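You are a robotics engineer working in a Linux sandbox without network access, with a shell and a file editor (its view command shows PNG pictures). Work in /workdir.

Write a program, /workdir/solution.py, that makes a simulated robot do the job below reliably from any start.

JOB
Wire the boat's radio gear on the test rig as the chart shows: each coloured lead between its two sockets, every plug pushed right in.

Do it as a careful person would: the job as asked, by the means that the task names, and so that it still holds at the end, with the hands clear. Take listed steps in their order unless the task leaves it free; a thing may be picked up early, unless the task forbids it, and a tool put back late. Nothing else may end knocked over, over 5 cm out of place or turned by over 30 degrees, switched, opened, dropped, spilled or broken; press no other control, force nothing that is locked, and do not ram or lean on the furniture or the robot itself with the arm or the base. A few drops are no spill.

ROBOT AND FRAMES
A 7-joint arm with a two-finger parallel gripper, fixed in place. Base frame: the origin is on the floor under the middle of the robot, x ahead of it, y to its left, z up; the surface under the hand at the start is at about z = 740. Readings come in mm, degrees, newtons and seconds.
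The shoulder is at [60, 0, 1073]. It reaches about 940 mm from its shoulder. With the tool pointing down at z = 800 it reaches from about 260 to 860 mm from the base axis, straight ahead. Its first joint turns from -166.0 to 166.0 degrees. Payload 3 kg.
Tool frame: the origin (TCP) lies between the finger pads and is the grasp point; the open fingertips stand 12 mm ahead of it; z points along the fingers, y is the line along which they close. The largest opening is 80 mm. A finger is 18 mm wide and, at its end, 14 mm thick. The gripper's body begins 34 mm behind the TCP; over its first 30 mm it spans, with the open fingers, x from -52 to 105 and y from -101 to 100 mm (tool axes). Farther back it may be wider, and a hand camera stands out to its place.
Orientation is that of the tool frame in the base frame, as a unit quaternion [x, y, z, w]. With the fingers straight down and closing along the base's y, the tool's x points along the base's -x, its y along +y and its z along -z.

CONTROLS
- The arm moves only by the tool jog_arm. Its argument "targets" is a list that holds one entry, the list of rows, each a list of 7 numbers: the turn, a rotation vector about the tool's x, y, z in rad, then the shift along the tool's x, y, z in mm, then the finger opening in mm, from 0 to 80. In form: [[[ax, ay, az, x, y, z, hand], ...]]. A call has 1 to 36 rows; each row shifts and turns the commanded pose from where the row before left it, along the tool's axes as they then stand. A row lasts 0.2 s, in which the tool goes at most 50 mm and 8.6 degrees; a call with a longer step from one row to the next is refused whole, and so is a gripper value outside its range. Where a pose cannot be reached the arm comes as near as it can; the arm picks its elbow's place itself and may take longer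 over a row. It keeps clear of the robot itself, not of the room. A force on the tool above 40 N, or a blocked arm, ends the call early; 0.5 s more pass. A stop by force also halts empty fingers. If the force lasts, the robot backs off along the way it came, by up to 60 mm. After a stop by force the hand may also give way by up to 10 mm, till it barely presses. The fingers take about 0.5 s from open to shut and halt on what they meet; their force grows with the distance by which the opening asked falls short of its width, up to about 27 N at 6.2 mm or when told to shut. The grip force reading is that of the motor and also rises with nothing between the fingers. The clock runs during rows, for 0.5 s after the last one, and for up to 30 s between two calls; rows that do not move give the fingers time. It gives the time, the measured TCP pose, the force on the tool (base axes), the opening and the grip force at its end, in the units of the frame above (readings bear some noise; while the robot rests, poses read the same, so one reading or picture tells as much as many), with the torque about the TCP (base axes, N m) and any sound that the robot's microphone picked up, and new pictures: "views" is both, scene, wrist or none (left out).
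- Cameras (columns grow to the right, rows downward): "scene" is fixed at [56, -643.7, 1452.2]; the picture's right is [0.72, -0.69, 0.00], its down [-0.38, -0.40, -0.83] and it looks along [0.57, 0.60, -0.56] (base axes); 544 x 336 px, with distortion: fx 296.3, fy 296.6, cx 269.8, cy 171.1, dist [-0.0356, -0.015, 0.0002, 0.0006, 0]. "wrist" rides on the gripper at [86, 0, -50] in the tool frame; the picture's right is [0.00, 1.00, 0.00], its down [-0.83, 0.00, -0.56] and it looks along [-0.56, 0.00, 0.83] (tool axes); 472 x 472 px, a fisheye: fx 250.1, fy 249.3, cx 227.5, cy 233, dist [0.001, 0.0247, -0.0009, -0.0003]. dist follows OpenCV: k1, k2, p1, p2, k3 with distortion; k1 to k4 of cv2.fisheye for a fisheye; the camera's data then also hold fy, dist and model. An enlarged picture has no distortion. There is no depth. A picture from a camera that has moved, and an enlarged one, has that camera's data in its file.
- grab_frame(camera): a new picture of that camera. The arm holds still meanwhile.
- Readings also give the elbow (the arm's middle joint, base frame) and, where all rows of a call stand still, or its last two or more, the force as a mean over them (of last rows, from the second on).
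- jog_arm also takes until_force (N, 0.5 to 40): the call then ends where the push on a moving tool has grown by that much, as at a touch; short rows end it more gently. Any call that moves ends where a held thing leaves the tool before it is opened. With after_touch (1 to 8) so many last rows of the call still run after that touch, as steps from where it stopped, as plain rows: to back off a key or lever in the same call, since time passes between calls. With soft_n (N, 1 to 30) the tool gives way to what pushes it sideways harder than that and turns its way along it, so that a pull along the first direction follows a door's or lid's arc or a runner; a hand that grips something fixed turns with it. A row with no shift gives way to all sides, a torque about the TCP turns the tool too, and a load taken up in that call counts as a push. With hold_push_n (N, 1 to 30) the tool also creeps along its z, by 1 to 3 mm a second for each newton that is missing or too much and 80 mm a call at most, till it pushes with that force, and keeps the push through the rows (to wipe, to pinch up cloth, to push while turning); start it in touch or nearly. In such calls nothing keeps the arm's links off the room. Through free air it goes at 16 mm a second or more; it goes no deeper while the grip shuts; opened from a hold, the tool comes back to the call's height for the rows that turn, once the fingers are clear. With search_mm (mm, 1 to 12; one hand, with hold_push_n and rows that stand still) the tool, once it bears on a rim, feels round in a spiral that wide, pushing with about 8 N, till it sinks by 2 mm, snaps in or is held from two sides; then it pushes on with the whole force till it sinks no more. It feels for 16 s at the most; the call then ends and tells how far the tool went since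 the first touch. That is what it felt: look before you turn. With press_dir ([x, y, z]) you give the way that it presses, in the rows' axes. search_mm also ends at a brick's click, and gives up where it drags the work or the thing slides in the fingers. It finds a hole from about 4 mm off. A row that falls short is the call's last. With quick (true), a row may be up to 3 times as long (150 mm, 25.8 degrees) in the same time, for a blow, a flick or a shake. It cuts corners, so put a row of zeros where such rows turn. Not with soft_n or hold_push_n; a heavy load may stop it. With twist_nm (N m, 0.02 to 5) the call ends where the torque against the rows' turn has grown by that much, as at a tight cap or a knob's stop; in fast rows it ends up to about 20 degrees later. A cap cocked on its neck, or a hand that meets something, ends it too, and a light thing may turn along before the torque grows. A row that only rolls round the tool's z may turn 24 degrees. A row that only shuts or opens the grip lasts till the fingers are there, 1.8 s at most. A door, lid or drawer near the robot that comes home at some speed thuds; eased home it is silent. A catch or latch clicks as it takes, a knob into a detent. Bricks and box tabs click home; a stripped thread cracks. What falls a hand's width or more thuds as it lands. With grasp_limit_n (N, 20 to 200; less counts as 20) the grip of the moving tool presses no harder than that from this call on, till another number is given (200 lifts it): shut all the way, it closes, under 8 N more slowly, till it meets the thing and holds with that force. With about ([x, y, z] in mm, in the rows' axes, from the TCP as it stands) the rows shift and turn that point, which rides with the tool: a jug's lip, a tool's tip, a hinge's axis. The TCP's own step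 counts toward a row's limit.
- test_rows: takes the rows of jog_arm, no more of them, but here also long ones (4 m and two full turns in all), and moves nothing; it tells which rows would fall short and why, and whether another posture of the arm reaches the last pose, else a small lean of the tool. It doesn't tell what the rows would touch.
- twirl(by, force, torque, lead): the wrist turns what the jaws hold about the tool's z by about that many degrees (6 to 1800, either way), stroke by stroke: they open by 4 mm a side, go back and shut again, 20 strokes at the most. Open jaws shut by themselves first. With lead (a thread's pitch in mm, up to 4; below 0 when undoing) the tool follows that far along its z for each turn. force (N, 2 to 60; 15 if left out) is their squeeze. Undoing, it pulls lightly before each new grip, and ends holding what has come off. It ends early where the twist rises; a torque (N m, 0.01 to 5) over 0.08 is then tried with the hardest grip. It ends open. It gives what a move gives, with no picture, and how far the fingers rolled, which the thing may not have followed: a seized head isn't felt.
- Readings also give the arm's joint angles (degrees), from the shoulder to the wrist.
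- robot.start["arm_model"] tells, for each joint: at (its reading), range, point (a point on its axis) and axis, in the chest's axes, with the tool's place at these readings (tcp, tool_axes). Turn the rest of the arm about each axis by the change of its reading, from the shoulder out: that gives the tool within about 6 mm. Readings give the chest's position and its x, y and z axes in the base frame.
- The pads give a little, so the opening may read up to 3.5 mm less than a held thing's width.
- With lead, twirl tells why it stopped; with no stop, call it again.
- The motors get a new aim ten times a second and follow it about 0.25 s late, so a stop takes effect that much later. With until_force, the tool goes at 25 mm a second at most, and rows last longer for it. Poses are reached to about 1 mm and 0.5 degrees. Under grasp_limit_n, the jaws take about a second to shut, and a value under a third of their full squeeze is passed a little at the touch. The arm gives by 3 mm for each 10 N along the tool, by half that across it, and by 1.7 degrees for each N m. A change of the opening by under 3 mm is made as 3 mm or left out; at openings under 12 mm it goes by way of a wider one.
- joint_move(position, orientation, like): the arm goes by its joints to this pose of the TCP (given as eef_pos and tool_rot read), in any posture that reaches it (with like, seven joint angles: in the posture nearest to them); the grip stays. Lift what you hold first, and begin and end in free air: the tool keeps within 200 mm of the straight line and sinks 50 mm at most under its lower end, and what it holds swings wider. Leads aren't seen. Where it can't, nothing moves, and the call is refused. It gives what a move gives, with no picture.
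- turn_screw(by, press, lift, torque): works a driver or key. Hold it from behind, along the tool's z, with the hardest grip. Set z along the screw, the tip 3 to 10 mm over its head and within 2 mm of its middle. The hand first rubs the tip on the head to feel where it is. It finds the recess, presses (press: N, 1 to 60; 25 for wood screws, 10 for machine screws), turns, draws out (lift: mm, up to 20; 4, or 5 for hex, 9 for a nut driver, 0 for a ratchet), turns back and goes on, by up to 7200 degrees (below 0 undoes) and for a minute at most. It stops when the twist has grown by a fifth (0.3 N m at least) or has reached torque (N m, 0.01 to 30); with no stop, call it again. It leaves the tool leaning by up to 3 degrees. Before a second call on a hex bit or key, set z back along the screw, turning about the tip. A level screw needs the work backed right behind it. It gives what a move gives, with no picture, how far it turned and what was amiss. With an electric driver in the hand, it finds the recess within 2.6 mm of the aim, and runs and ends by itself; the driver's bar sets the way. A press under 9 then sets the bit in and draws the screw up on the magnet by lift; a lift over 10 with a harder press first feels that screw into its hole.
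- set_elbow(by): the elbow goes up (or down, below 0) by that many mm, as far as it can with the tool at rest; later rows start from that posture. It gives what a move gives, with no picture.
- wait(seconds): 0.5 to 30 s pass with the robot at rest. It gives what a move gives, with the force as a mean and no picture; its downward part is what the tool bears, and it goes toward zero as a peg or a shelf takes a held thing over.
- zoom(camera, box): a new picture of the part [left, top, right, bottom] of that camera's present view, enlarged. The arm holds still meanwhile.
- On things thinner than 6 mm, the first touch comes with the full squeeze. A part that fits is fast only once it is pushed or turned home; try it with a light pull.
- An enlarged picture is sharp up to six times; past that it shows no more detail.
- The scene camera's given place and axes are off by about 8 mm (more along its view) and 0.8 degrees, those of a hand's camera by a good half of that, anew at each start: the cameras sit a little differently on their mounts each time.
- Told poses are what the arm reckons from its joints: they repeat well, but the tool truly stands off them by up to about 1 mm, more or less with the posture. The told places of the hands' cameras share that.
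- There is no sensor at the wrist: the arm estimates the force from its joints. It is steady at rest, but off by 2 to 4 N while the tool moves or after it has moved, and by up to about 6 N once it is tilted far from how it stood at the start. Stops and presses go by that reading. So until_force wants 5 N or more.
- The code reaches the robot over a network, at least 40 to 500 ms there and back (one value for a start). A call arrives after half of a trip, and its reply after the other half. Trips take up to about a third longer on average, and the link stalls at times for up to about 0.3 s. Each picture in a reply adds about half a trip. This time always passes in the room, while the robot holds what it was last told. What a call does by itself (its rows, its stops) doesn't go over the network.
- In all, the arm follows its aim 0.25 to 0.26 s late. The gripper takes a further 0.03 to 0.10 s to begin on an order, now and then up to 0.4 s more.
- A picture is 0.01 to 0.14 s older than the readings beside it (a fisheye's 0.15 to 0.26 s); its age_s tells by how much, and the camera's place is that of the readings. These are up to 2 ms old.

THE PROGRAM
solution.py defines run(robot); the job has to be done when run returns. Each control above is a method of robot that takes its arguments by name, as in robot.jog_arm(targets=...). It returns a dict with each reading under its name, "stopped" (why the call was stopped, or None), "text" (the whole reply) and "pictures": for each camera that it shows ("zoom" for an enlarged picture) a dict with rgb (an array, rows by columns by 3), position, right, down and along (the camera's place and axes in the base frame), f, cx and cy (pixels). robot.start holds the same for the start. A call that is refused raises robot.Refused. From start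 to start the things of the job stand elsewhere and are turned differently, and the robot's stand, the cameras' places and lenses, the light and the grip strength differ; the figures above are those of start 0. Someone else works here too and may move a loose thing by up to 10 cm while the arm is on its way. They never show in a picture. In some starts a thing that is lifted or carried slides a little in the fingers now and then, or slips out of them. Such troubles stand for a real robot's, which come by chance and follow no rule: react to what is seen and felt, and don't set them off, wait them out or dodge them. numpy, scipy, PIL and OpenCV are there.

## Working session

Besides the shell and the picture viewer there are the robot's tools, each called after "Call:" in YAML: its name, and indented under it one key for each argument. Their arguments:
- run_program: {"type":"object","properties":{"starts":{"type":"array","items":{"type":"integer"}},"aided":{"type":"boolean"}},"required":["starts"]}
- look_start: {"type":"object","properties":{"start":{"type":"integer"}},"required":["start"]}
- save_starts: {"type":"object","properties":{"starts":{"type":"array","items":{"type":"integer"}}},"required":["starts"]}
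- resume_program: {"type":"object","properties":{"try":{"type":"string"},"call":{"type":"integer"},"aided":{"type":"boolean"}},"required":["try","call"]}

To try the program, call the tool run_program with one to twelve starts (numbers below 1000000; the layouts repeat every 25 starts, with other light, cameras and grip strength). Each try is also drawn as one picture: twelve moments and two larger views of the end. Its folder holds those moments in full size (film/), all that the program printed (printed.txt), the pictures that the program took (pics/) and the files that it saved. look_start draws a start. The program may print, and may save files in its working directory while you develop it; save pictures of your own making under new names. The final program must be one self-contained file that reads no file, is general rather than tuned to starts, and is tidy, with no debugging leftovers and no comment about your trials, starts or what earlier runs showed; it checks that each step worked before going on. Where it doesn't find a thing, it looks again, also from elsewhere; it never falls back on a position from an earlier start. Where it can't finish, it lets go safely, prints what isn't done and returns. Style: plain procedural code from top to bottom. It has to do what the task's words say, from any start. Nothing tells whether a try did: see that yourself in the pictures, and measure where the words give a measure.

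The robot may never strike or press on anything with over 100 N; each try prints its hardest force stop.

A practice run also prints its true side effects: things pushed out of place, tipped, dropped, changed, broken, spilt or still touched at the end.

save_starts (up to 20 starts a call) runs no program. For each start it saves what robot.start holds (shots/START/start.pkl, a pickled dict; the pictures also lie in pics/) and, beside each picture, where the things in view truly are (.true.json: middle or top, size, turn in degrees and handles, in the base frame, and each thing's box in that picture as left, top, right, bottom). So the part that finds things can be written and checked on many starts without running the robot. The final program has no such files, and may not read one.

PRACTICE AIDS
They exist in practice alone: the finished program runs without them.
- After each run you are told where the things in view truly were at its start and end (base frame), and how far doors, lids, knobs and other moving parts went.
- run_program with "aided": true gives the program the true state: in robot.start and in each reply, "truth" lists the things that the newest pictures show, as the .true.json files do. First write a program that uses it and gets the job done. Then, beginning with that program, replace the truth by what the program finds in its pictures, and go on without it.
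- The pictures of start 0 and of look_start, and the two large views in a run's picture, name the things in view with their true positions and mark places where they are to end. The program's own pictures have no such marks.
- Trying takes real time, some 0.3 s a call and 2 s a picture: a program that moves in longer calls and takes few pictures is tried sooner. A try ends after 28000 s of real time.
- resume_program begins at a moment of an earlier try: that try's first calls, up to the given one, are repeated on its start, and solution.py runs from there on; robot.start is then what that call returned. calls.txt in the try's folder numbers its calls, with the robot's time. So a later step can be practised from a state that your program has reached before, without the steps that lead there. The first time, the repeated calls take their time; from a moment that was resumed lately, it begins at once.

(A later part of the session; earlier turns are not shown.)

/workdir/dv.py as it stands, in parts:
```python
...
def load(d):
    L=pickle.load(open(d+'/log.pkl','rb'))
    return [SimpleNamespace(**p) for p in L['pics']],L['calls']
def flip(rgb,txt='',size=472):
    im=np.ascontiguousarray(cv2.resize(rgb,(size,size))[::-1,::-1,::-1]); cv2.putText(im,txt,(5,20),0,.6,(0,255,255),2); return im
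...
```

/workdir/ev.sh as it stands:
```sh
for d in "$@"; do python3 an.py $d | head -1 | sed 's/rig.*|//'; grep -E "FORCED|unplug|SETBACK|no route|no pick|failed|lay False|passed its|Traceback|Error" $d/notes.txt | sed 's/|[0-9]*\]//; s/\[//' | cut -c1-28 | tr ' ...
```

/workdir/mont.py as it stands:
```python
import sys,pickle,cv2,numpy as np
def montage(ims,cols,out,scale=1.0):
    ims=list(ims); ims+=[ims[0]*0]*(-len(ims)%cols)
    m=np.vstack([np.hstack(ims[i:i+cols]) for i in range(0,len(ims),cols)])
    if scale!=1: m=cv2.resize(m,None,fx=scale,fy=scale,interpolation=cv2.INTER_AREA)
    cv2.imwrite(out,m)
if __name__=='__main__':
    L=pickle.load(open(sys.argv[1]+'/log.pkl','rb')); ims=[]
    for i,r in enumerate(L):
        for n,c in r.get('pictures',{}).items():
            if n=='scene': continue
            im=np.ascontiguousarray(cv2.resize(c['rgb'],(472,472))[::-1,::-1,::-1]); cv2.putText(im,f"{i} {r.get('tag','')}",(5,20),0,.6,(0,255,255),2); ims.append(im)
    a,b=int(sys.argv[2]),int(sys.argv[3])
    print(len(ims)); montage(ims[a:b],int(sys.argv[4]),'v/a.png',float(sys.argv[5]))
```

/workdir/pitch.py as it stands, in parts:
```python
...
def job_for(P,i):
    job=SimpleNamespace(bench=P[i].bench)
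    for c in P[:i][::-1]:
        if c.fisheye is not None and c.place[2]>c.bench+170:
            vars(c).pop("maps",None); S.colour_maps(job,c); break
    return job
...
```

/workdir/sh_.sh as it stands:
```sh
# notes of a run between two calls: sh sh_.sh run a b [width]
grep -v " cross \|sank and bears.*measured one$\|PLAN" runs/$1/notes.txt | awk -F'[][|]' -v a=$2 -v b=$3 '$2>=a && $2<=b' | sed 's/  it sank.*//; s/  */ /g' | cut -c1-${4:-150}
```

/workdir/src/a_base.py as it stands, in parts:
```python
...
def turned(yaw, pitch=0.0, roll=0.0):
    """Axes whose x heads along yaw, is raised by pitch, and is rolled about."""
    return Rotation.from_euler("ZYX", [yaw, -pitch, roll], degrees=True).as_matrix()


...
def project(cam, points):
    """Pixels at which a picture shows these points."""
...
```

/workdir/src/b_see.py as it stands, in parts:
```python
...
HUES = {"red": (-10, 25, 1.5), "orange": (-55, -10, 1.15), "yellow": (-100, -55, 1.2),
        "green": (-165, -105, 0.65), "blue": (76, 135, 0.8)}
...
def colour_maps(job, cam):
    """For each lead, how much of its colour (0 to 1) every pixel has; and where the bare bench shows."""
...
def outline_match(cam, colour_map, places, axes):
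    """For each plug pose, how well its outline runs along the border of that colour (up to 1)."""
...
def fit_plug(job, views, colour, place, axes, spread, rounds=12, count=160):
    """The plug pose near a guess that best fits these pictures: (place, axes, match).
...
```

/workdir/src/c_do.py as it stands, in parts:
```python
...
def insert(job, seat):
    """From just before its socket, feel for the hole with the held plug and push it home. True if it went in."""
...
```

```bash
cd /workdir && sh sh_.sh 018_start45 440 700 190 | grep -v "gap " | head -70; cat dv.py mo.py pitch.py
```

```text
[440|189] close yellow 2 [-0.3 0.7 0.6] [83. -2. -1.] 84 [0.75, 0.75, 0.51]
[443|189] grip False [ 0.2 -0. 0.1] 12.2 42.6 stretch 499 [ 83. -12. 0.]
[445|189] push [ 1.6 -0. -1.4] snap 12.2 [5.7, 5.7, 0.4]
[453|194] SCENE [0, 1, 2, 3, 5, 7, 8, 9, 10, 11] w79(-203,-200,-8|0.76)(-198,-275,2|0.74)
[457|196] cord white 2 [-332. -230. 741.] 85 0.85 1.0 1.0
[460|196] pinch [0.4 0.8 0.4] 1.9
[462|196] lay True 1.5 [-331. -310. 756.] 90
[465|196] SETBACK white
[470|200] SCENE [0, 1, 2, 3, 5, 7, 8, 9, 10, 11] w79(-206,-278,-6|0.76)(-197,-360,-1|0.80)
[474|202] close white 2 [0.7 0.2 0.6] [-7. 1. 2.] -6 [0.4, 0.4, 0.33]
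[474|202] no pick False False False
[474|202] SETBACK white
[479|206] SCENE [0, 1, 2, 3, 5, 7, 8, 9, 10, 11] w79(-206,-278,-7|0.77)(-197,-360,-1|0.80)
[483|208] cord white 2 [-332. -311. 741.] 87 0.86 0.5 0.0
[486|208] pinch [ 0.4 -0. 0.2] 1.5
[488|208] lay True 1.5 [-331. -200. 756.] 90
[491|208] SETBACK white
[496|212] SCENE [0, 1, 2, 3, 5, 7, 8, 9, 10, 11] w79(-206,-169,-6|0.74)(-197,-249,1|0.71)
[500|214] close white 2 [-0.1 -0.7 1.4] [-1. -0. 2.] 1 [0.38, 0.37, 0.28]
[500|214] no pick False False False
[500|214] SETBACK white
[505|218] SCENE [0, 1, 2, 3, 5, 7, 8, 9, 10, 11] w79(-205,-170,-7|0.76)(-197,-249,1|0.71)
[509|220] cord white 2 [-332. -202. 741.] 88 0.77 1.0 1.0
[512|220] pinch [0.1 0.1 0.2] 1.9
[514|220] lay True 1.7 [-331. -340. 756.] 90
[517|220] SETBACK white
[522|224] SCENE [0, 1, 2, 3, 5, 7, 8, 9, 10, 11] w79(-205,-313,-9|0.81)(-197,-391,-3|0.80)
[526|226] close white 2 [ 0.1 -0.1 0.9] [-9. 0. 3.] -9 [0.39, 0.39, 0.32]
[526|226] no pick False False False
[526|226] SETBACK white
[531|230] SCENE [0, 1, 2, 3, 5, 7, 8, 9, 10, 11] w79(-205,-314,-9|0.80)(-197,-392,-3|0.81)
[535|232] cord white 2 [-333. -341. 741.] 87 0.85 0.5 1.0
[538|232] pinch [0.4 0.1 0. ] 1.5
[540|232] lay True 1.5 [-331. -170. 756.] 90
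[543|232] SETBACK white
[548|236] SCENE [0, 1, 2, 3, 5, 7, 8, 9, 10, 11] w79(-208,-117,9|0.82)(-198,-173,25|0.78)
[552|238] close white 2 [-0.3 0.9 1.5] [26. 1. 1.] 25 [0.43, 0.43, 0.33]
[555|238] grip False [ 0.6 -0. 0.1] 12.0 42.9 stretch 452 [26. -9. 0.]
[557|238] push [ 0.3 -0.1 -1.4] snap 12.0 [5.5, 5.5, 0.5]
[565|243] SCENE [0, 1, 2, 3, 5, 6, 7, 8, 9, 10, 11] w71(-178,-137,95|0.80)
[569|245] close white 2 [-0.8 0.7 0.7] [96. 1. 0.] 95 [0.4, 0.4, 0.31]
[569|245] no pick False False False
[569|245] SETBACK white
[574|249] SCENE [0, 1, 2, 3, 5, 6, 7, 8, 9, 10, 11] w71(-178,-137,95|0.81)
[578|251] cord white 2 [-172. -196. 741.] 95 0.9 0.5 4.0
[581|251] pinch [ 0.5 -0.7 0.1] 1.7
[583|251] lay True 1.7 [-218. -255. 756.] 40
[586|251] SETBACK white
[591|255] SCENE [0, 1, 2, 3, 5, 6, 7, 8, 9, 10, 11] 
import pickle,glob,sys,numpy as np,cv2
from types import SimpleNamespace
from mont import montage
def load(d):
    L=pickle.load(open(d+'/log.pkl','rb'))
    return [SimpleNamespace(**p) for p in L['pics']],L['calls']
def flip(rgb,txt='',size=472):
    im=np.ascontiguousarray(cv2.resize(rgb,(size,size))[::-1,::-1,::-1]); cv2.putText(im,txt,(5,20),0,.6,(0,255,255),2); return im
def ortho(cams,z=742,g=1.5,txt='',X=(-400,60),Y=(-700,250)):
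    import solution as S
    grid=S.flat_grid(np.arange(X[1],X[0],-g),np.arange(Y[1],Y[0],-g),z)
    cen=np.array([c.place[:2]+[50,0] for c in cams]); near=np.linalg.norm(grid[...,None,:2]-cen,axis=-1).argmin(-1)
    im=np.zeros(grid.shape[:2]+(3,),np.uint8)
    for k,c in enumerate(cams): im[near==k]=S.sample(c,c.rgb,grid)[near==k]
    im=np.ascontiguousarray(im[...,::-1]); cv2.putText(im,txt,(5,im.shape[0]-8),0,.6,(0,255,255),2); return im
def opx(p,g=1.5,X=(-400,60),Y=(-700,250)): return int((Y[1]-p[1])/g),int((X[1]-p[0])/g)
# survey mosaics: python3 mo.py cols run:n,n,n run:n,...
from dv import *
ims=[]
for a in sys.argv[2:]:
    d,ns=a.split(':'); P,C=load('runs/'+d); S=[];run=[]
    for c in P[8:]:
        if c.fisheye is not None and c.place[2]>980 and -250<c.place[0]<-190 and abs(c.axes[2,2]+.91)<.02:
            run.append(c)
            if len(run)==4: S.append(run); run=[]
    for n in map(int,ns.split(',')):
        r=min(S,key=lambda r:abs(r[-1].n-n)); ims.append(ortho(r,txt=d[9:]+':'+str(r[-1].n),X=(-420,60),Y=(-680,180),g=2.3))
montage(ims,int(sys.argv[1]),'v/a.png',1)
from dv import *
import solution as S, re
from scipy.spatial.transform import Rotation
from multiprocessing import Pool
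def job_for(P,i):
    job=SimpleNamespace(bench=P[i].bench)
    for c in P[:i][::-1]:
        if c.fisheye is not None and c.place[2]>c.bench+170:
            vars(c).pop("maps",None); S.colour_maps(job,c); break
    return job
def one(d):
    P,C=load(d); out=[]
    for l in open(d+'/notes.txt'):
        m=re.match(r'\[(\d+)\|(\d+)\] close (\w+) \[.*?\] \[(.*?)\] (\S+) (\S+)',l)
        if not m: continue
        i=int(m[2])-1; cam=P[i]; job=job_for(P,i); col=m[3]; yaw=float(m[4].split()[0])
        ray=cam.axes@np.r_[(np.array(cam.rgb.shape[1::-1])/2-cam.centre)/cam.focal,1]
        p=cam.place+ray*(job.bench+6.5-cam.place[2])/ray[2]
        mp=S.colour_maps(job,cam)[col]
        a=S.fit_plug(cam,mp,p,S.turned(yaw),[3,3,.6,8,3,4],14,200)
        res=[]
        for pit in (-8,-4,0,4,8,12,16,20,25):
            q=a[0].copy(); q[2]=job.bench+6.5*np.cos(np.radians(pit))+9.7*abs(np.sin(np.radians(pit)))
            b=S.fit_plug(cam,mp,q,S.turned(S.heading_of(a[1][:,0]),-pit),[2,1,0,3,0,3],8,100)
            res.append(b[2])
        b=S.fit_plug(cam,mp,a[0],a[1],[2,1,1,3,9,3],14,200)
        out.append(f"{d[5:]} {m[1]} {col[0]} a {Rotation.from_matrix(a[1]).as_euler('ZYX',degrees=True)[1]:.0f} {a[2]:.2f} b {Rotation.from_matrix(b[1]).as_euler('ZYX',degrees=True)[1]:.0f} z{b[0][2]-job.bench:.1f} {b[2]:.2f} best {(-8,-4,0,4,8,12,16,20,25)[int(np.argmax(res))]} "+' '.join(f'{r*100:.0f}' for r in res))
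    return out
if __name__=='__main__':
    for o in Pool(4).map(one,sys.argv[1:]): print('\n'.join(o))
```

```bash
cd /workdir && cat mont.py && cat > wv.py <<'EOF'
from pitch import *
ims=[]
for a in sys.argv[1:]:
    d,ns=a.split(':'); P,C=load('runs/'+d)
    for n in map(int,ns.split(',')):
        for i in (n-2,n-1):
            job=job_for(P,i); cam=P[i]; vars(cam).pop('maps',None)
            m=S.colour_maps(job,cam)['white']
            ims.append(flip(cam.rgb,f'{d[9:]}:{i}',300)); ims.append(flip(np.dstack([m*255]*3).astype(np.uint8),'',300))
montage(ims,4,'v/a.png',1)
EOF
python3 wv.py 018_start45:56,68,245
```

```text
import sys,pickle,cv2,numpy as np
def montage(ims,cols,out,scale=1.0):
    ims=list(ims); ims+=[ims[0]*0]*(-len(ims)%cols)
    m=np.vstack([np.hstack(ims[i:i+cols]) for i in range(0,len(ims),cols)])
    if scale!=1: m=cv2.resize(m,None,fx=scale,fy=scale,interpolation=cv2.INTER_AREA)
    cv2.imwrite(out,m)
if __name__=='__main__':
    L=pickle.load(open(sys.argv[1]+'/log.pkl','rb')); ims=[]
    for i,r in enumerate(L):
        for n,c in r.get('pictures',{}).items():
            if n=='scene': continue
            im=np.ascontiguousarray(cv2.resize(c['rgb'],(472,472))[::-1,::-1,::-1]); cv2.putText(im,f"{i} {r.get('tag','')}",(5,20),0,.6,(0,255,255),2); ims.append(im)
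    a,b=int(sys.argv[2]),int(sys.argv[3])
    print(len(ims)); montage(ims[a:b],int(sys.argv[4]),'v/a.png',float(sys.argv[5]))
```

View /workdir/v/a.png

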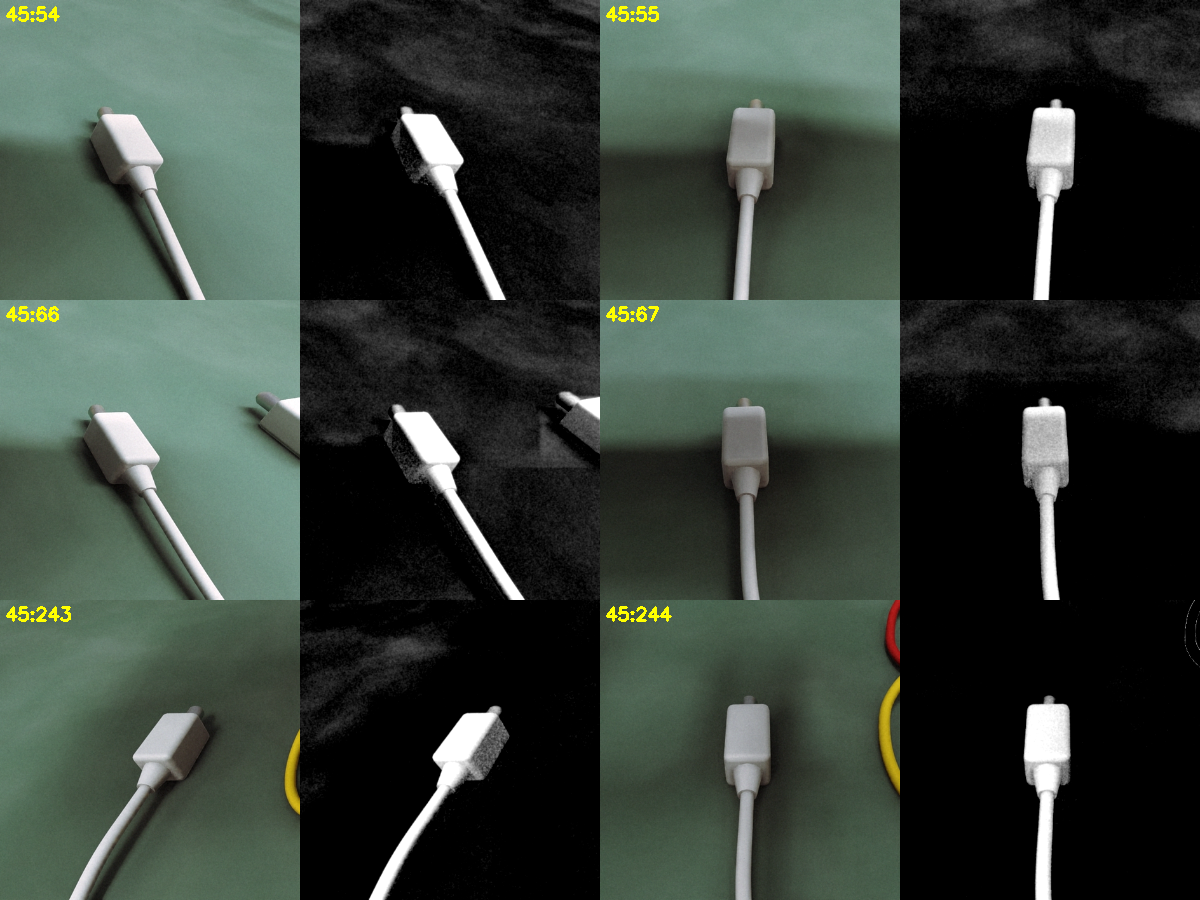

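```bash
cd /workdir && cat > wv2.py <<'EOF'
from pitch import *
def draw(im,cam,place,axes,sc):
    H=S.PLUG_HALF
    cs=np.array([[a,b,c] for a in(-1,1) for b in(-1,1) for c in(-1,1)])*H
    uv=S.project(cam,place+cs@axes.T)*sc
    for i in range(8):
        for j in range(i):
            if bin(i^j).count('1')==1: cv2.line(im,tuple(np.int32(uv[i]*16)),tuple(np.int32(uv[j]*16)),(255,0,0),1,cv2.LINE_AA,4)
def guess(cam,job):
    ray=cam.axes@np.r_[(np.array(cam.rgb.shape[1::-1])/2-cam.centre)/cam.focal,1]
    return cam.place+ray*(job.bench+6.5-cam.place[2])/ray[2]
if __name__=='__main__':
  ims=[]
  for a in sys.argv[1:]:
    d,ns=a.split(':'); P,C=load('runs/'+d)
    L=open('runs/'+d+'/notes.txt').read()
    for n in map(int,ns.split(',')):
        m=re.search(r'\|%d\] close (\w+) \d \[.*?\] \[(.*?)\] (\S+)'%n,L); col=m[1]; yaw=float(m[3])
        V=[P[n-2],P[n-1]]; job=job_for(P,n-1)
        for c in V: vars(c).pop('maps',None)
        p=guess(V[1],job)
        f=S.fit_plug(job,V,col,p,S.turned(yaw),[4,3,2,8,9,9],14,200)
        per=[S.outline_match(c,S.colour_maps(job,c)[col],f[0][None],f[1][None])[0] for c in V]
        sing=[S.fit_plug(job,[c],col,p,S.turned(yaw),[4,3,.3,8,2,2],14,200) for c in V]
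        print(n,f[0].round(1),round(f[2],2),np.round(per,2),[(s[0].round(1),round(s[2],2)) for s in sing],V[0].rgb.shape,V[0].focal,V[1].focal)
        for c in V:
            im=np.dstack([c.maps[col]*255]*3).astype(np.uint8); im=np.ascontiguousarray(im); draw(im,c,f[0],f[1],1); h=im.shape[0]
            ims.append(flip(im[h//4:3*h//4,h//4:3*h//4],f'{d[9:]}:{n}',300))
  montage(ims,4,'v/a.png',1)
EOF
python3 wv2.py 018_start45:56,68,245,43
```

```text
56 [-194.2 -281.   746.7] 0.58 [0.51 0.64] [(array([-193.3, -281.4,  745.6]), np.float64(0.53)), (array([-193.2, -280.9,  745.7]), np.float64(0.63))] (472, 472, 3) [630.1 630.1] [730.2 730.2]
68 [-207.2 -230.4  746.9] 0.53 [0.49 0.57] [(array([-205.8, -230.9,  745.5]), np.float64(0.49)), (array([-205.9, -230.4,  745.7]), np.float64(0.57))] (472, 472, 3) [643.7 643.7] [735.4 735.4]
245 [-178.8 -137.7  747.1] 0.65 [0.6 0.7] [(array([-179.7, -136.5,  745.6]), np.float64(0.62)), (array([-179.2, -136.1,  745.7]), np.float64(0.71))] (472, 472, 3) [608.1 608.1] [735.4 735.4]
43 [-197.9 -390.6  746.2] 0.77 [0.79 0.76] [(array([-198.1, -390.4,  745.6]), np.float64(0.81)), (array([-198.1, -390.2,  745.7]), np.float64(0.76))] (472, 472, 3) [604.2 604.2] [730.2 730.2]
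```

View /workdir/v/a.png

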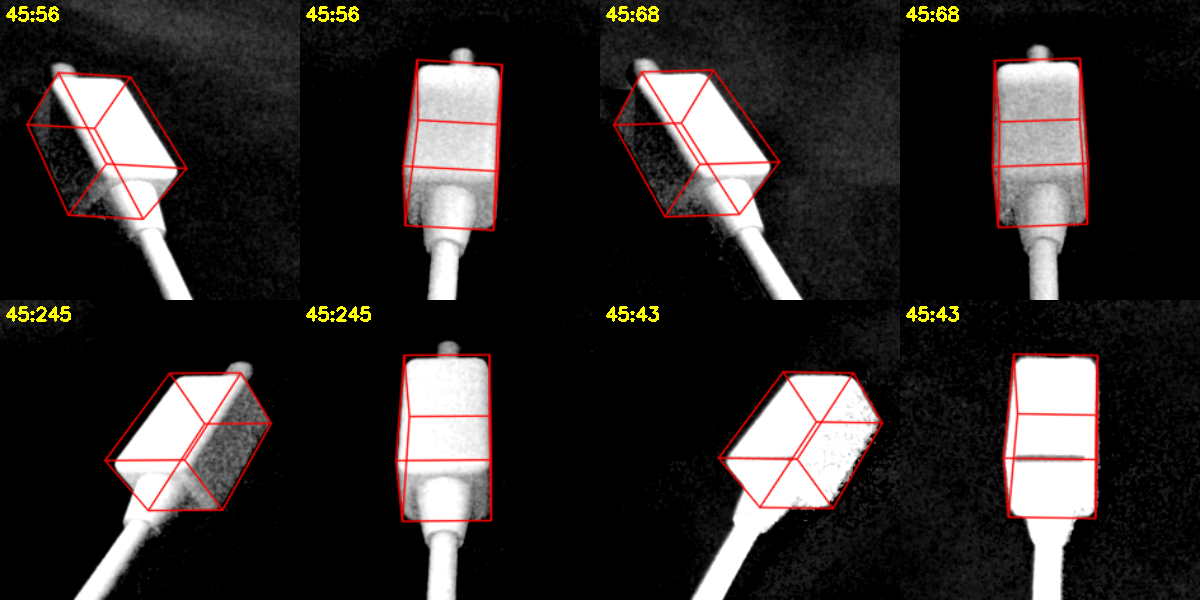

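```bash
cd /workdir && cat > tv.py <<'EOF'
from wv2 import *
for d in sys.argv[1:]:
    P,C=load(d); print(d)
    out=[]
    for c in P[10:22]:
        if c.fisheye is not None and c.place[2]>c.bench+170:
            job=SimpleNamespace(bench=c.bench); vars(c).pop('maps',None); S.colour_maps(job,c); out.append(job.bench_tint)
    print(' '.join('(%.2f %.2f %.2f)'%tuple(t) for t in out))
EOF
python3 tv.py runs/018_* runs/013_*
```

```text
runs/018_start26
(-0.15 -0.17 4.75) (-0.15 -0.23 4.65) (-0.12 -0.24 4.47) (-0.08 -0.24 4.31) (-0.11 -0.23 4.33) (-0.13 -0.23 4.58) (-0.14 -0.23 4.60) (-0.14 -0.20 4.84) (-0.15 -0.17 4.73) (-0.15 -0.23 4.64) (-0.12 -0.24 4.53) (-0.08 -0.24 4.30)
runs/018_start28
(-0.15 -0.07 4.93) (-0.16 -0.10 4.87) (-0.15 -0.13 4.74) (-0.15 -0.18 4.62) (-0.15 -0.18 4.52) (-0.15 -0.12 4.69) (-0.16 -0.10 4.74) (-0.15 -0.09 4.87) (-0.15 -0.07 4.97) (-0.16 -0.10 4.85)
runs/018_start38
(-0.10 -0.20 4.84) (-0.10 -0.27 4.75) (-0.09 -0.28 4.72) (-0.06 -0.30 4.57) (-0.08 -0.29 4.49) (-0.09 -0.28 4.56) (-0.10 -0.27 4.72) (-0.10 -0.22 4.93) (-0.11 -0.20 4.82) (-0.10 -0.27 4.68) (-0.09 -0.28 4.65) (-0.06 -0.30 4.57)
runs/018_start45
(-0.21 -0.09 4.90) (-0.22 -0.12 4.90) (-0.21 -0.16 4.85) (-0.19 -0.17 4.66) (-0.20 -0.17 4.54) (-0.20 -0.16 4.71) (-0.21 -0.15 4.92) (-0.20 -0.11 4.93) (-0.21 -0.08 4.99) (-0.22 -0.12 4.93) (-0.21 -0.16 4.78) (-0.19 -0.17 4.66)
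runs/018_start46
(-0.15 -0.20 4.78) (-0.15 -0.26 4.82) (-0.13 -0.27 4.50) (-0.11 -0.27 4.36) (-0.12 -0.27 4.32) (-0.13 -0.27 4.41) (-0.14 -0.27 4.59) (-0.14 -0.24 4.76) (-0.14 -0.20 4.82) (-0.15 -0.26 4.64) (-0.13 -0.27 4.51) (-0.11 -0.27 4.35)
runs/018_start47
(-0.10 -0.25 4.71) (-0.10 -0.28 4.57) (-0.07 -0.29 4.39) (-0.04 -0.29 4.38) (-0.05 -0.28 4.35) (-0.07 -0.28 4.48) (-0.08 -0.28 4.54) (-0.09 -0.27 4.66) (-0.10 -0.24 4.74) (-0.10 -0.28 4.63) (-0.06 -0.28 4.49) (-0.04 -0.28 4.46)
runs/018_start49
(-0.14 -0.13 4.96) (-0.14 -0.19 4.83) (-0.14 -0.21 4.76) (-0.11 -0.22 4.61) (-0.12 -0.22 4.56) (-0.13 -0.20 4.71) (-0.13 -0.19 4.79) (-0.13 -0.15 4.99) (-0.14 -0.13 4.92) (-0.14 -0.19 4.83)
runs/013_start26
(-0.15 -0.17 4.75) (-0.15 -0.23 4.66) (-0.12 -0.24 4.47) (-0.08 -0.24 4.31) (-0.11 -0.23 4.33) (-0.13 -0.23 4.58) (-0.14 -0.23 4.60) (-0.14 -0.20 4.85) (-0.15 -0.17 4.73) (-0.15 -0.22 4.64) (-0.12 -0.24 4.53) (-0.08 -0.24 4.30)
runs/013_start28
(-0.15 -0.07 4.93) (-0.16 -0.09 4.88) (-0.15 -0.13 4.74) (-0.15 -0.18 4.63) (-0.15 -0.18 4.52) (-0.16 -0.12 4.68) (-0.16 -0.10 4.74) (-0.15 -0.09 4.87) (-0.15 -0.07 4.98) (-0.16 -0.10 4.86)
runs/013_start32
(-0.13 -0.16 4.95) (-0.14 -0.23 4.84) (-0.12 -0.24 4.73) (-0.12 -0.25 4.60) (-0.12 -0.24 4.48) (-0.13 -0.23 4.66) (-0.13 -0.23 4.80) (-0.13 -0.19 4.84) (-0.13 -0.16 4.97) (-0.14 -0.23 4.83) (-0.12 -0.24 4.73) (-0.12 -0.25 4.62)
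runs/013_start33
(-0.19 -0.16 4.66) (-0.19 -0.20 4.45) (-0.16 -0.20 4.38) (-0.14 -0.20 4.21) (-0.15 -0.19 4.15) (-0.17 -0.19 4.48) (-0.18 -0.19 4.51) (-0.18 -0.18 4.68) (-0.19 -0.16 4.67) (-0.19 -0.20 4.46) (-0.17 -0.20 4.44) (-0.14 -0.20 4.10)
runs/013_start37
(-0.18 -0.14 4.93) (-0.19 -0.20 4.71) (-0.18 -0.22 4.64) (-0.16 -0.24 4.45) (-0.17 -0.23 4.55) (-0.18 -0.22 4.69) (-0.18 -0.20 4.81) (-0.18 -0.15 4.94) (-0.18 -0.14 4.97) (-0.19 -0.20 4.78) (-0.18 -0.22 4.71) (-0.16 -0.24 4.56)
runs/013_start38
(-0.10 -0.20 4.84) (-0.10 -0.27 4.75) (-0.09 -0.28 4.71) (-0.06 -0.30 4.58) (-0.08 -0.29 4.49) (-0.09 -0.28 4.56) (-0.10 -0.27 4.71) (-0.10 -0.22 4.92) (-0.10 -0.20 4.81) (-0.10 -0.27 4.68) (-0.09 -0.28 4.64) (-0.06 -0.30 4.56)
runs/013_start40
(-0.13 -0.20 5.04) (-0.15 -0.25 4.95) (-0.14 -0.29 4.74) (-0.13 -0.32 4.65) (-0.13 -0.32 4.63) (-0.14 -0.27 4.81) (-0.14 -0.24 4.91) (-0.13 -0.21 4.99) (-0.14 -0.20 5.02) (-0.15 -0.25 4.95) (-0.14 -0.29 4.76) (-0.13 -0.32 4.73)
```

```bash
cd /workdir && nproc && cat > wv3.py <<'EOF'
from wv2 import *
cv2.setNumThreads(1)
def tint_of(cam):
    light=np.log(cv2.GaussianBlur(cam.rgb.astype(np.float32),(0,0),.6)+6.)
    return np.dstack([light[...,0]-light[...,1],light[...,2]-light[...,1],light.max(2)])
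def maps(cam,ref,mode):
    tint=tint_of(cam)
    if mode in('own','ownneg'):
        d=tint-ref; like=(np.hypot(d[...,0],d[...,1])<.2)&(d[...,2]>-1.2)
        ref=np.median(tint[like],0)
    red,blue,bright=np.moveaxis(tint-ref,2,0); red=red+.2*bright
    hue,strength=np.degrees(np.arctan2(blue,red)),np.hypot(red,blue)
    M={n:np.clip(strength/f,0,1)*np.clip(np.minimum(hue-lo,hi-hue)/4+.5,0,1) for n,(lo,hi,f) in S.HUES.items()}
    neutral=np.clip((.34-np.hypot(red-.22,blue-.19))/.06,0,1)
    w=int(.25*cam.focal[0])|1
    if mode in('plain','own'):
        pale=np.clip(red+blue+.15*bright,0,None)*neutral
        sheen=np.minimum(cv2.morphologyEx(cv2.blur(pale,(5,5)),cv2.MORPH_OPEN,np.ones((w,w))),.3)
        M['white']=np.clip((pale-sheen)/(.55-.7*sheen),0,1)
    else:
        neutral=np.clip((.42-np.hypot(red-.16,blue-.13))/.06,0,1)
        pale=red+blue+.15*bright
        if mode=='chroma': pale=red+blue-.1*bright
        g=np.clip(cv2.morphologyEx(cv2.blur(np.where(neutral>.5,pale,.3).astype(np.float32),(5,5)),cv2.MORPH_OPEN,np.ones((w,w))),-.35,.3)
        M['white']=(np.clip((pale-g)/((.55-.7*np.maximum(g,0)) if mode!='chroma' else .35),0,1)*neutral).astype(np.float32)
    cam.maps={k:v.astype(np.float32) for k,v in M.items()}
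MODES=[('plain',0),('plain',1),('plain',2),('own',1),('neg',0),('neg',1),('chroma',1)]
def one(a):
    d,cols=a
    P,C=load(d); L=open(d+'/notes.txt').read(); out=[]
    T=[]
    for c in P[10:18]:
        if c.fisheye is not None and c.place[2]>c.bench+170:
            job=SimpleNamespace(bench=c.bench); vars(c).pop('maps',None); S.colour_maps(job,c); T.append(job.bench_tint)
    if not T: return out
    T=np.array(T); refs=[T[T[:,1].argmax()],np.median(T,0),T[T[:,2].argmin()]]
    for m in re.finditer(r'\|(\d+)\] close (\w+) 2 \[.*?\] \[(.*?)\] (\S+) \[(.*?)\]',L):
        n=int(m[1]); col=m[2]; yaw=float(m[4])
        if col not in cols: continue
        V=[P[n-2],P[n-1]]; job=SimpleNamespace(bench=V[0].bench); p=guess(V[1],job); R=[]
        for mode,r in MODES:
            for c in V: maps(c,refs[r],mode)
            R.append(S.fit_plug(job,V,col,p,S.turned(yaw),[4,3,2,8,9,9],14,200))
        med=np.median([r[0] for r in R],0)
        out.append((d[5:],n,col,max(map(float,m[5].split(','))),[r[2] for r in R],[np.linalg.norm(r[0]-med) for r in R]))
    return out
if __name__=='__main__':
    cols=sys.argv[1].split(',')
    O=sum(Pool(4).map(one,[(d,cols) for d in sys.argv[2:]]),[])
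    for col in cols:
        o=[x for x in O if x[2]==col]
        M=np.array([x[4] for x in o]); D=np.array([x[5] for x in o])
        print(col,len(o),MODES); print(' mean',M.mean(0).round(2),'p10',np.percentile(M,10,axis=0).round(2),'min',M.min(0).round(2)); print(' dev',D.mean(0).round(2),D.max(0).round(1))
        for x in sorted(o,key=lambda x:np.max(x[4]))[:5]: print('  ',x[0],x[1],x[3],np.round(x[4],2),np.round(x[5],1))
EOF
OMP_NUM_THREADS=1 python3 wv3.py white,green,blue runs/018_* runs/017_* runs/016_*
```

```text
2
white 35 [('plain', 0), ('plain', 1), ('plain', 2), ('own', 1), ('neg', 0), ('neg', 1), ('chroma', 1)]
 mean [0.51 0.58 0.62 0.55 0.61 0.61 0.51] p10 [0.39 0.49 0.56 0.42 0.53 0.56 0.46] min [0.37 0.45 0.54 0.38 0.51 0.53 0.44]
 dev [0.29 0.12 0.11 0.29 0.11 0.11 0.35] [1.3 0.5 0.3 1.3 0.4 0.6 0.9]
   018_start28 62 0.38 [0.39 0.5  0.54 0.38 0.52 0.53 0.5 ] [0.9 0.1 0.3 1.1 0.1 0.1 0.8]
   018_start28 204 0.38 [0.39 0.51 0.55 0.38 0.51 0.54 0.51] [0.4 0.2 0.2 0.5 0.4 0.6 0. ]
   018_start28 38 0.36 [0.39 0.51 0.56 0.4  0.53 0.56 0.49] [0.1 0.1 0.1 0.1 0.1 0.1 0.1]
   018_start28 50 0.41 [0.38 0.5  0.56 0.38 0.52 0.55 0.48] [0.  0.1 0.1 0.7 0.  0.1 0.3]
   018_start45 68 0.37 [0.38 0.45 0.55 0.5  0.58 0.58 0.49] [0.2 0.1 0.1 0.  0.  0.  0.6]
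green 41 [('plain', 0), ('plain', 1), ('plain', 2), ('own', 1), ('neg', 0), ('neg', 1), ('chroma', 1)]
 mean [0.73 0.75 0.75 0.73 0.73 0.75 0.75] p10 [0.68 0.72 0.72 0.69 0.68 0.72 0.72] min [0.64 0.64 0.64 0.64 0.64 0.64 0.64]
 dev [0.14 0.02 0.08 0.14 0.14 0.02 0.02] [0.7 0.3 0.4 0.7 0.7 0.3 0.3]
   016_start41 247 0.63 [0.64 0.64 0.64 0.64 0.64 0.64 0.64] [0.1 0.  0.1 0.  0.1 0.  0. ]
   016_start41 266 0.65 [0.66 0.65 0.66 0.65 0.66 0.65 0.65] [0.1 0.  0.1 0.2 0.1 0.  0. ]
   018_start49 84 0.68 [0.68 0.72 0.72 0.67 0.68 0.72 0.72] [0.2 0.  0.  0.2 0.2 0.  0. ]
   018_start38 148 0.7 [0.7  0.72 0.72 0.69 0.7  0.72 0.72] [0.1 0.  0.  0.1 0.1 0.  0. ]
   017_start41 302 0.72 [0.72 0.72 0.72 0.72 0.72 0.72 0.72] [0.2 0.  0.2 0.1 0.2 0.  0. ]
blue 30 [('plain', 0), ('plain', 1), ('plain', 2), ('own', 1), ('neg', 0), ('neg', 1), ('chroma', 1)]
 mean [0.74 0.73 0.74 0.74 0.74 0.73 0.73] p10 [0.72 0.71 0.72 0.72 0.72 0.71 0.71] min [0.68 0.7  0.7  0.68 0.68 0.7  0.7 ]
 dev [0.08 0.03 0.08 0.07 0.08 0.03 0.03] [0.3 0.2 0.3 0.3 0.3 0.2 0.2]
   018_start49 104 0.71 [0.71 0.7  0.71 0.71 0.71 0.7  0.7 ] [0.1 0.  0.1 0.1 0.1 0.  0. ]
   018_start28 132 0.71 [0.71 0.71 0.71 0.71 0.71 0.71 0.71] [0.1 0.  0.1 0.  0.1 0.  0. ]
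   018_start28 139 0.69 [0.68 0.7  0.73 0.68 0.68 0.7  0.7 ] [0.  0.  0.1 0.  0.  0.  0. ]
   018_start47 122 0.72 [0.72 0.7  0.7  0.73 0.72 0.7  0.7 ] [0.1 0.  0.1 0.1 0.1 0.  0. ]
   018_start45 98 0.73 [0.73 0.72 0.72 0.72 0.73 0.72 0.72] [0.3 0.2 0.2 0.  0.3 0.2 0.2]
```

```bash
cd /workdir && sh ev.sh runs/018_start28 runs/018_start26 runs/018_start38 runs/018_start46 runs/018_start47 runs/018_start49; grep -B3 -A2 "passed its" runs/018_start28/notes.txt runs/018_start26/notes.txt | grep -v "SCENE\|PLAN" | cut -c1-200 | sed 's/runs.018_start//; s/.notes.txt//'; cat an.py
```

```text
== runs/018_start28  final gaps [-0.8, -0.5, -0.3, -0.3, -0.3, 0.2, -1.7, 0.5, 0.4, 0.1, 0.7, 0.8]
63 no pick False False False;63 S-white;89 no pick False False False;89 S-white;115 no pick False False Fals;115 S-white;163 STOPPED stopped in row 5;163 push [ 0.6 -1.6 -1.1] sn;263 STOPPED stopped in row 1;265 S-blue;328 STOPPED stopped in row 1;330 S-orange;444 STOPPED stopped in row 1;446 S-white;463 S-white;472 no pick False False Fals;472 S-white;484 STOPPED stopped in row 1;489 S-white;
== runs/018_start26  final gaps [0.1, 0.0, 0.0, 0.6, -0.4, 0.5, -0.6, 0.0, 0.0, 0.0, -0.1, -0.4]
218 S-orange;349 STOPPED stopped in row 1;351 S-yellow;
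== runs/018_start38  final gaps [0.4, 0.6, 0.8, 0.5, -1.2, 0.3, -0.4, 0.8, 1.1, 0.7, 0.7, 0.4]
215 S-orange;
== runs/018_start46  final gaps [0.4, 0.5, 0.3, 0.4, -0.6, 0.5, 0.0, 0.5, 0.1, -0.1, 0.1, 0.3]

== runs/018_start47  final gaps [0.0, 0.3, 0.1, 0.0, -0.6, 0.6, -1.6, 0.4, 0.8, 1.0, 0.3, 0.6]
337 S-yellow;
== runs/018_start49  final gaps [0.8, 0.8, 0.6, 0.7, -0.7, 0.5, -0.4, 0.2, 0.5, 0.4, 0.1, 0.2]

28-[158|80] close red 2 [ 0.2 -0.3  0.9] [ 2. -0.  0.] 2 [0.78, 0.78, 0.5]
28-[161|80] grip False [ 0.5 -0.2 -0.4] 11.9 45.3 stretch 527 [  2. -10.   0.]
28:[163|80] STOPPED stopped in row 5: the force on the tool passed its limit at 45 N (the readings are from after the stop); the commanded pose is now the measured one
28:[163|80] push [ 0.6 -1.6 -1.1] snap 11.9 [5.4, 5.8, 0.5]  the force on the tool passed its limit at  stretch 707
28-[167|81] gap 0 -0.2 [ 0.4  0.4 -0. ] 0.73
--
28-[260|120] cord blue 2 [-309. -543.  740.] 63 0.94 1.5 0.0
28:[263|120] STOPPED stopped in row 1: the force on the tool passed its limit at 40 N (the readings are from after the stop); the commanded pose is now the measured one
28-[263|120] pinch [ 0.4 -0.3  0.4] 14.3
28-[265|120] SETBACK blue
--
28-[325|146] cord orange 2 [-333. -199.  740.] 86 0.61 -0.5 0.0
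28:[328|146] STOPPED stopped in row 1: the force on the tool passed its limit at 40 N (the readings are from after the stop); the commanded pose is now the measured one
28-[328|146] pinch [ 0.  -0.   0.3] 15.6
28-[330|146] SETBACK orange
--
28-[441|192] cord white 2 [-321. -325.  740.] 104 0.8 0.0 0.0
28:[444|192] STOPPED stopped in row 1: the force on the tool passed its limit at 40 N (the readings are from after the stop); the commanded pose is now the measured one
28-[444|192] pinch [-0.2  0.1  0.6] 17.7
28-[446|192] SETBACK white
--
28-[481|210] cord white 2 [-350. -282.  740.] 52 0.81 -0.5 0.0
28:[484|210] STOPPED stopped in row 1: the force on the tool passed its limit at 40 N (the readings are from after the stop); the commanded pose is now the measured one
28-[484|210] pinch [ 0.2 -0.   0.2] 1.7
28-[486|210] lay True 1.7 [-331. -200.  755.] 90
--
26-[346|148] close yellow 2 [ 2.  -0.6  0.2] [ 7. -1. -0.] 8 [0.74, 0.74, 0.49]
26:[349|148] STOPPED stopped in row 1: the force on the tool passed its limit at 40 N (the readings are from after the stop); the commanded pose is now the measured one
26-[349|148] grip False [ 0.5 -0.3 -0.6] 16.2 0.0 stretch 382 [  7. -11.   0.]
26-[351|148] SETBACK yellow
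# anomalies of runs
import sys,re,numpy as np
for d in sys.argv[1:]:
    L=[re.sub(' +',' ',l.strip()) for l in open(d+'/notes.txt')]
    out=[];gaps=[]
    for i,l in enumerate(L):
        w=l.split(' ')
        if len(w)<2: out.append(l); continue
        k=w[1]
        if k=='gap': gaps.append(float(w[3]))
        bad=(k=='STOPPED' and 'sank' not in l and 'as much as was asked' not in l) or k in('no','failed','SETBACK','Traceback','plugged') or (k=='push' and 'snap' not in l) or (k=='gap' and not -1.2<float(w[3])<1.2) or (k=='lay' and 'False' in l) or not l.startswith('[')
        if k=='SETBACK' and L[i-1].split(' ')[1] in('grip','pinch','cord'): out.append(L[i-1][:75])
        if bad: out.append(l.replace('STOPPED stopped in ','')[:85])
    print('==',d,L[0][L[0].index('rig'):][:40],'| final gaps',gaps[-12:]); print('\n'.join('  '+o for o in out))
```

```bash
cd /workdir && cat > cl.py <<'EOF'
from dv import *
for a in sys.argv[1:]:
    d,ns=a.split(':'); P,C=load('runs/'+d)
    for n in map(int,ns.split(',')):
        print(d,n,'bench',round(P[-1].bench,1))
        for k in range(n-3,n+1):
            name,kw,o=C[k]
            print('  ',k+1,name,len(kw.get('targets',[[]])[0]),{a:b for a,b in kw.items() if a not in('targets','views')},o.get('time'),o.get('eef_pos'),o.get('contact_force'),o.get('wrist_torque'),o.get('finger_gap'),o.get('finger_force'),o.get('heard'),str(o.get('stopped'))[:40])
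EOF
python3 cl.py 018_start28:263,328,444,484,124 018_start26:349 018_start45:176; python3 - <<'EOF'
import sys; sys.path.insert(0,'/workdir')
import os; os.chdir('/workdir')
from dv import *
P,C=load('runs/018_start28'); print(C[262][2]['text']); print(C[262][1])
EOF
```

```text
018_start28 263 bench 738.0
   261 jog_arm 3 {} 711.4 [501.2, 180.4, 771.5] [1.2, -0.2, 1.0] [-0.11, 0.19, 0.04] 18.0 0.0 None None
   262 jog_arm 9 {'until_force': 9} 714.0 [500.6, 180.5, 751.2] [1.0, -0.8, 1.4] [-0.03, 0.09, 0.08] 18.0 0.0 None None
   263 jog_arm 4 {} 715.0 [498.5, 180.1, 751.4] [1.1, -1.1, 1.4] [0.02, 0.24, 0.01] 14.3 0.1 None stopped in row 1: the force on the tool 
   264 jog_arm 3 {} 716.4 [498.7, 180.1, 751.2] [1.4, -1.4, 0.7] [0.13, 0.26, -0.01] 18.4 0.1 None None
018_start28 328 bench 738.0
   326 jog_arm 2 {} 892.3 [241.9, 407.1, 770.9] [1.6, -1.4, 0.7] [0.09, 0.28, 0.16] 18.0 0.1 None None
   327 jog_arm 9 {'until_force': 9} 894.9 [242.2, 406.9, 751.1] [2.6, -2.5, 3.6] [0.1, 0.29, 0.23] 18.0 0.0 None None
   328 jog_arm 4 {} 896.1 [241.0, 405.7, 751.8] [1.2, -1.2, 1.2] [-0.06, 0.21, 0.16] 15.6 0.1 None stopped in row 1: the force on the tool 
   329 jog_arm 3 {} 897.5 [241.0, 405.9, 751.3] [1.4, -0.9, 0.8] [-0.1, 0.3, 0.15] 18.7 0.1 None None
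018_start28 444 bench 738.0
   442 jog_arm 2 {} 1211.1 [338.8, 325.4, 770.1] [0.0, 1.0, 0.8] [-0.05, 0.01, -0.02] 18.4 0.1 None None
   443 jog_arm 9 {'until_force': 9} 1213.7 [338.4, 325.9, 751.4] [0.3, 0.1, 4.0] [-0.18, 0.08, 0.02] 18.4 1.0 None None
   444 jog_arm 4 {} 1214.8 [337.7, 325.0, 751.5] [1.4, -0.2, 0.2] [0.06, 0.12, 0.05] 17.7 0.1 None stopped in row 1: the force on the tool 
   445 jog_arm 3 {} 1216.1 [337.9, 325.2, 751.2] [1.8, 0.2, -0.2] [-0.02, 0.16, -0.03] 17.7 0.0 None None
018_start28 484 bench 738.0
   482 jog_arm 3 {} 1307.1 [289.4, 335.9, 770.7] [1.4, -1.1, 2.2] [0.13, 0.06, 0.0] 17.7 0.1 None None
   483 jog_arm 9 {'until_force': 9} 1309.7 [289.4, 336.2, 751.0] [1.1, 0.6, 4.0] [-0.2, 0.14, 0.05] 18.0 0.2 None None
   484 jog_arm 4 {} 1310.8 [289.5, 336.2, 751.2] [1.0, 1.2, 0.3] [-0.14, 0.12, 0.19] 1.7 45.2 None stopped in row 1: the force on the tool 
   485 jog_arm 15 {'until_force': 10} 1320.4 [402.0, 391.4, 931.7] [0.6, -0.4, -0.6] [0.07, 0.1, 0.05] 1.7 44.7 None None
018_start28 124 bench 738.0
   122 zoom 0 {'camera': 'wrist', 'box': [300, 181, 413, 294]} None None None None None None None None
   123 jog_arm 5 {} 331.5 [143.1, 657.1, 820.5] [0.5, 0.7, 1.4] [-0.13, 0.15, 0.03] 18.0 0.0 None None
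   124 zoom 0 {'camera': 'wrist', 'box': [165, 174, 295, 304]} None None None None None None None None
   125 jog_arm 2 {} 333.2 [141.9, 657.3, 770.9] [0.9, -0.6, 0.2] [-0.04, 0.06, 0.03] 18.0 0.1 None None
018_start26 349 bench 740.0
   347 jog_arm 3 {} 937.5 [539.8, 64.4, 775.8] [-2.0, -0.7, 0.1] [0.11, -0.16, 0.11] 21.9 0.1 None None
   348 jog_arm 10 {'until_force': 9} 940.2 [540.1, 63.6, 754.0] [-0.5, 0.9, 1.0] [0.07, 0.08, 0.18] 21.9 0.0 None None
   349 jog_arm 4 {} 941.2 [540.1, 63.6, 754.4] [-1.8, 0.3, -0.5] [0.07, -0.05, 0.08] 16.2 0.0 None stopped in row 1: the force on the tool 
   350 jog_arm 3 {} 942.5 [540.3, 63.5, 754.0] [-1.3, 0.1, -0.7] [0.03, -0.04, 0.12] 22.2 0.1 None None
018_start45 176 bench 739.1
   174 jog_arm 2 {} 477.2 [653.2, -0.2, 772.0] [1.2, -0.2, 1.9] [0.0, 0.1, 0.16] 17.6 0.0 None None
   175 jog_arm 9 {'until_force': 9} 479.8 [653.0, -0.2, 751.7] [0.5, -0.3, 3.5] [0.1, 0.12, -0.08] 17.6 0.0 None None
   176 jog_arm 4 {} 480.9 [652.9, -0.3, 751.7] [-0.5, 0.2, 2.4] [0.09, 0.12, 0.03] 6.5 0.1 None stopped in row 1: the force on the tool 
   177 jog_arm 3 {} 482.5 [653.0, -0.3, 751.7] [1.0, 0.5, 1.1] [0.08, 0.14, 0.02] 17.6 0.0 None None
time: 715.0
eef_pos: [498.5, 180.1, 751.4]
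tool_rot: [0.81, -0.586, 0.0, -0.001]
contact_force: [1.1, -1.1, 1.4]
mean force: [-1.68, -2.52, 7.37]
wrist_torque: [0.02, 0.24, 0.01]
finger_gap: 14.3
finger_force: 0.1
joint angles: [10.7, 28.3, 8.6, 138.9, -17.4, 13.6, -73.0]
elbow: [275.0, 52.9, 1312.9]
joints allow a turn about the tool's z of: [250.0, -170.0]
chest position: [-0.1, 0.1, 1072.9]
chest axes: [[1.0, 0.0, 0.0001], [0.0, 1.0, 0.0], [-0.0001, 0.0, 1.0]]
stops so far: 2, the hardest at 45 N
stopped in row 1: the force on the tool passed its limit at 40 N (the readings are from after the stop); the commanded pose is now the measured one
{'targets': [[[0.0, 0.0, 0.0, 0.0, 0.0, 0.0, 0.0], [0.0, 0.0, 0.0, 0.0, 0.0, 0.0, 0.0], [0.0, 0.0, 0.0, 0.0, 0.0, 0.0, 0.0], [0.0, 0.0, 0.0, 0.0, 0.0, 0.0, 0.0]]], 'views': 'none'}
```

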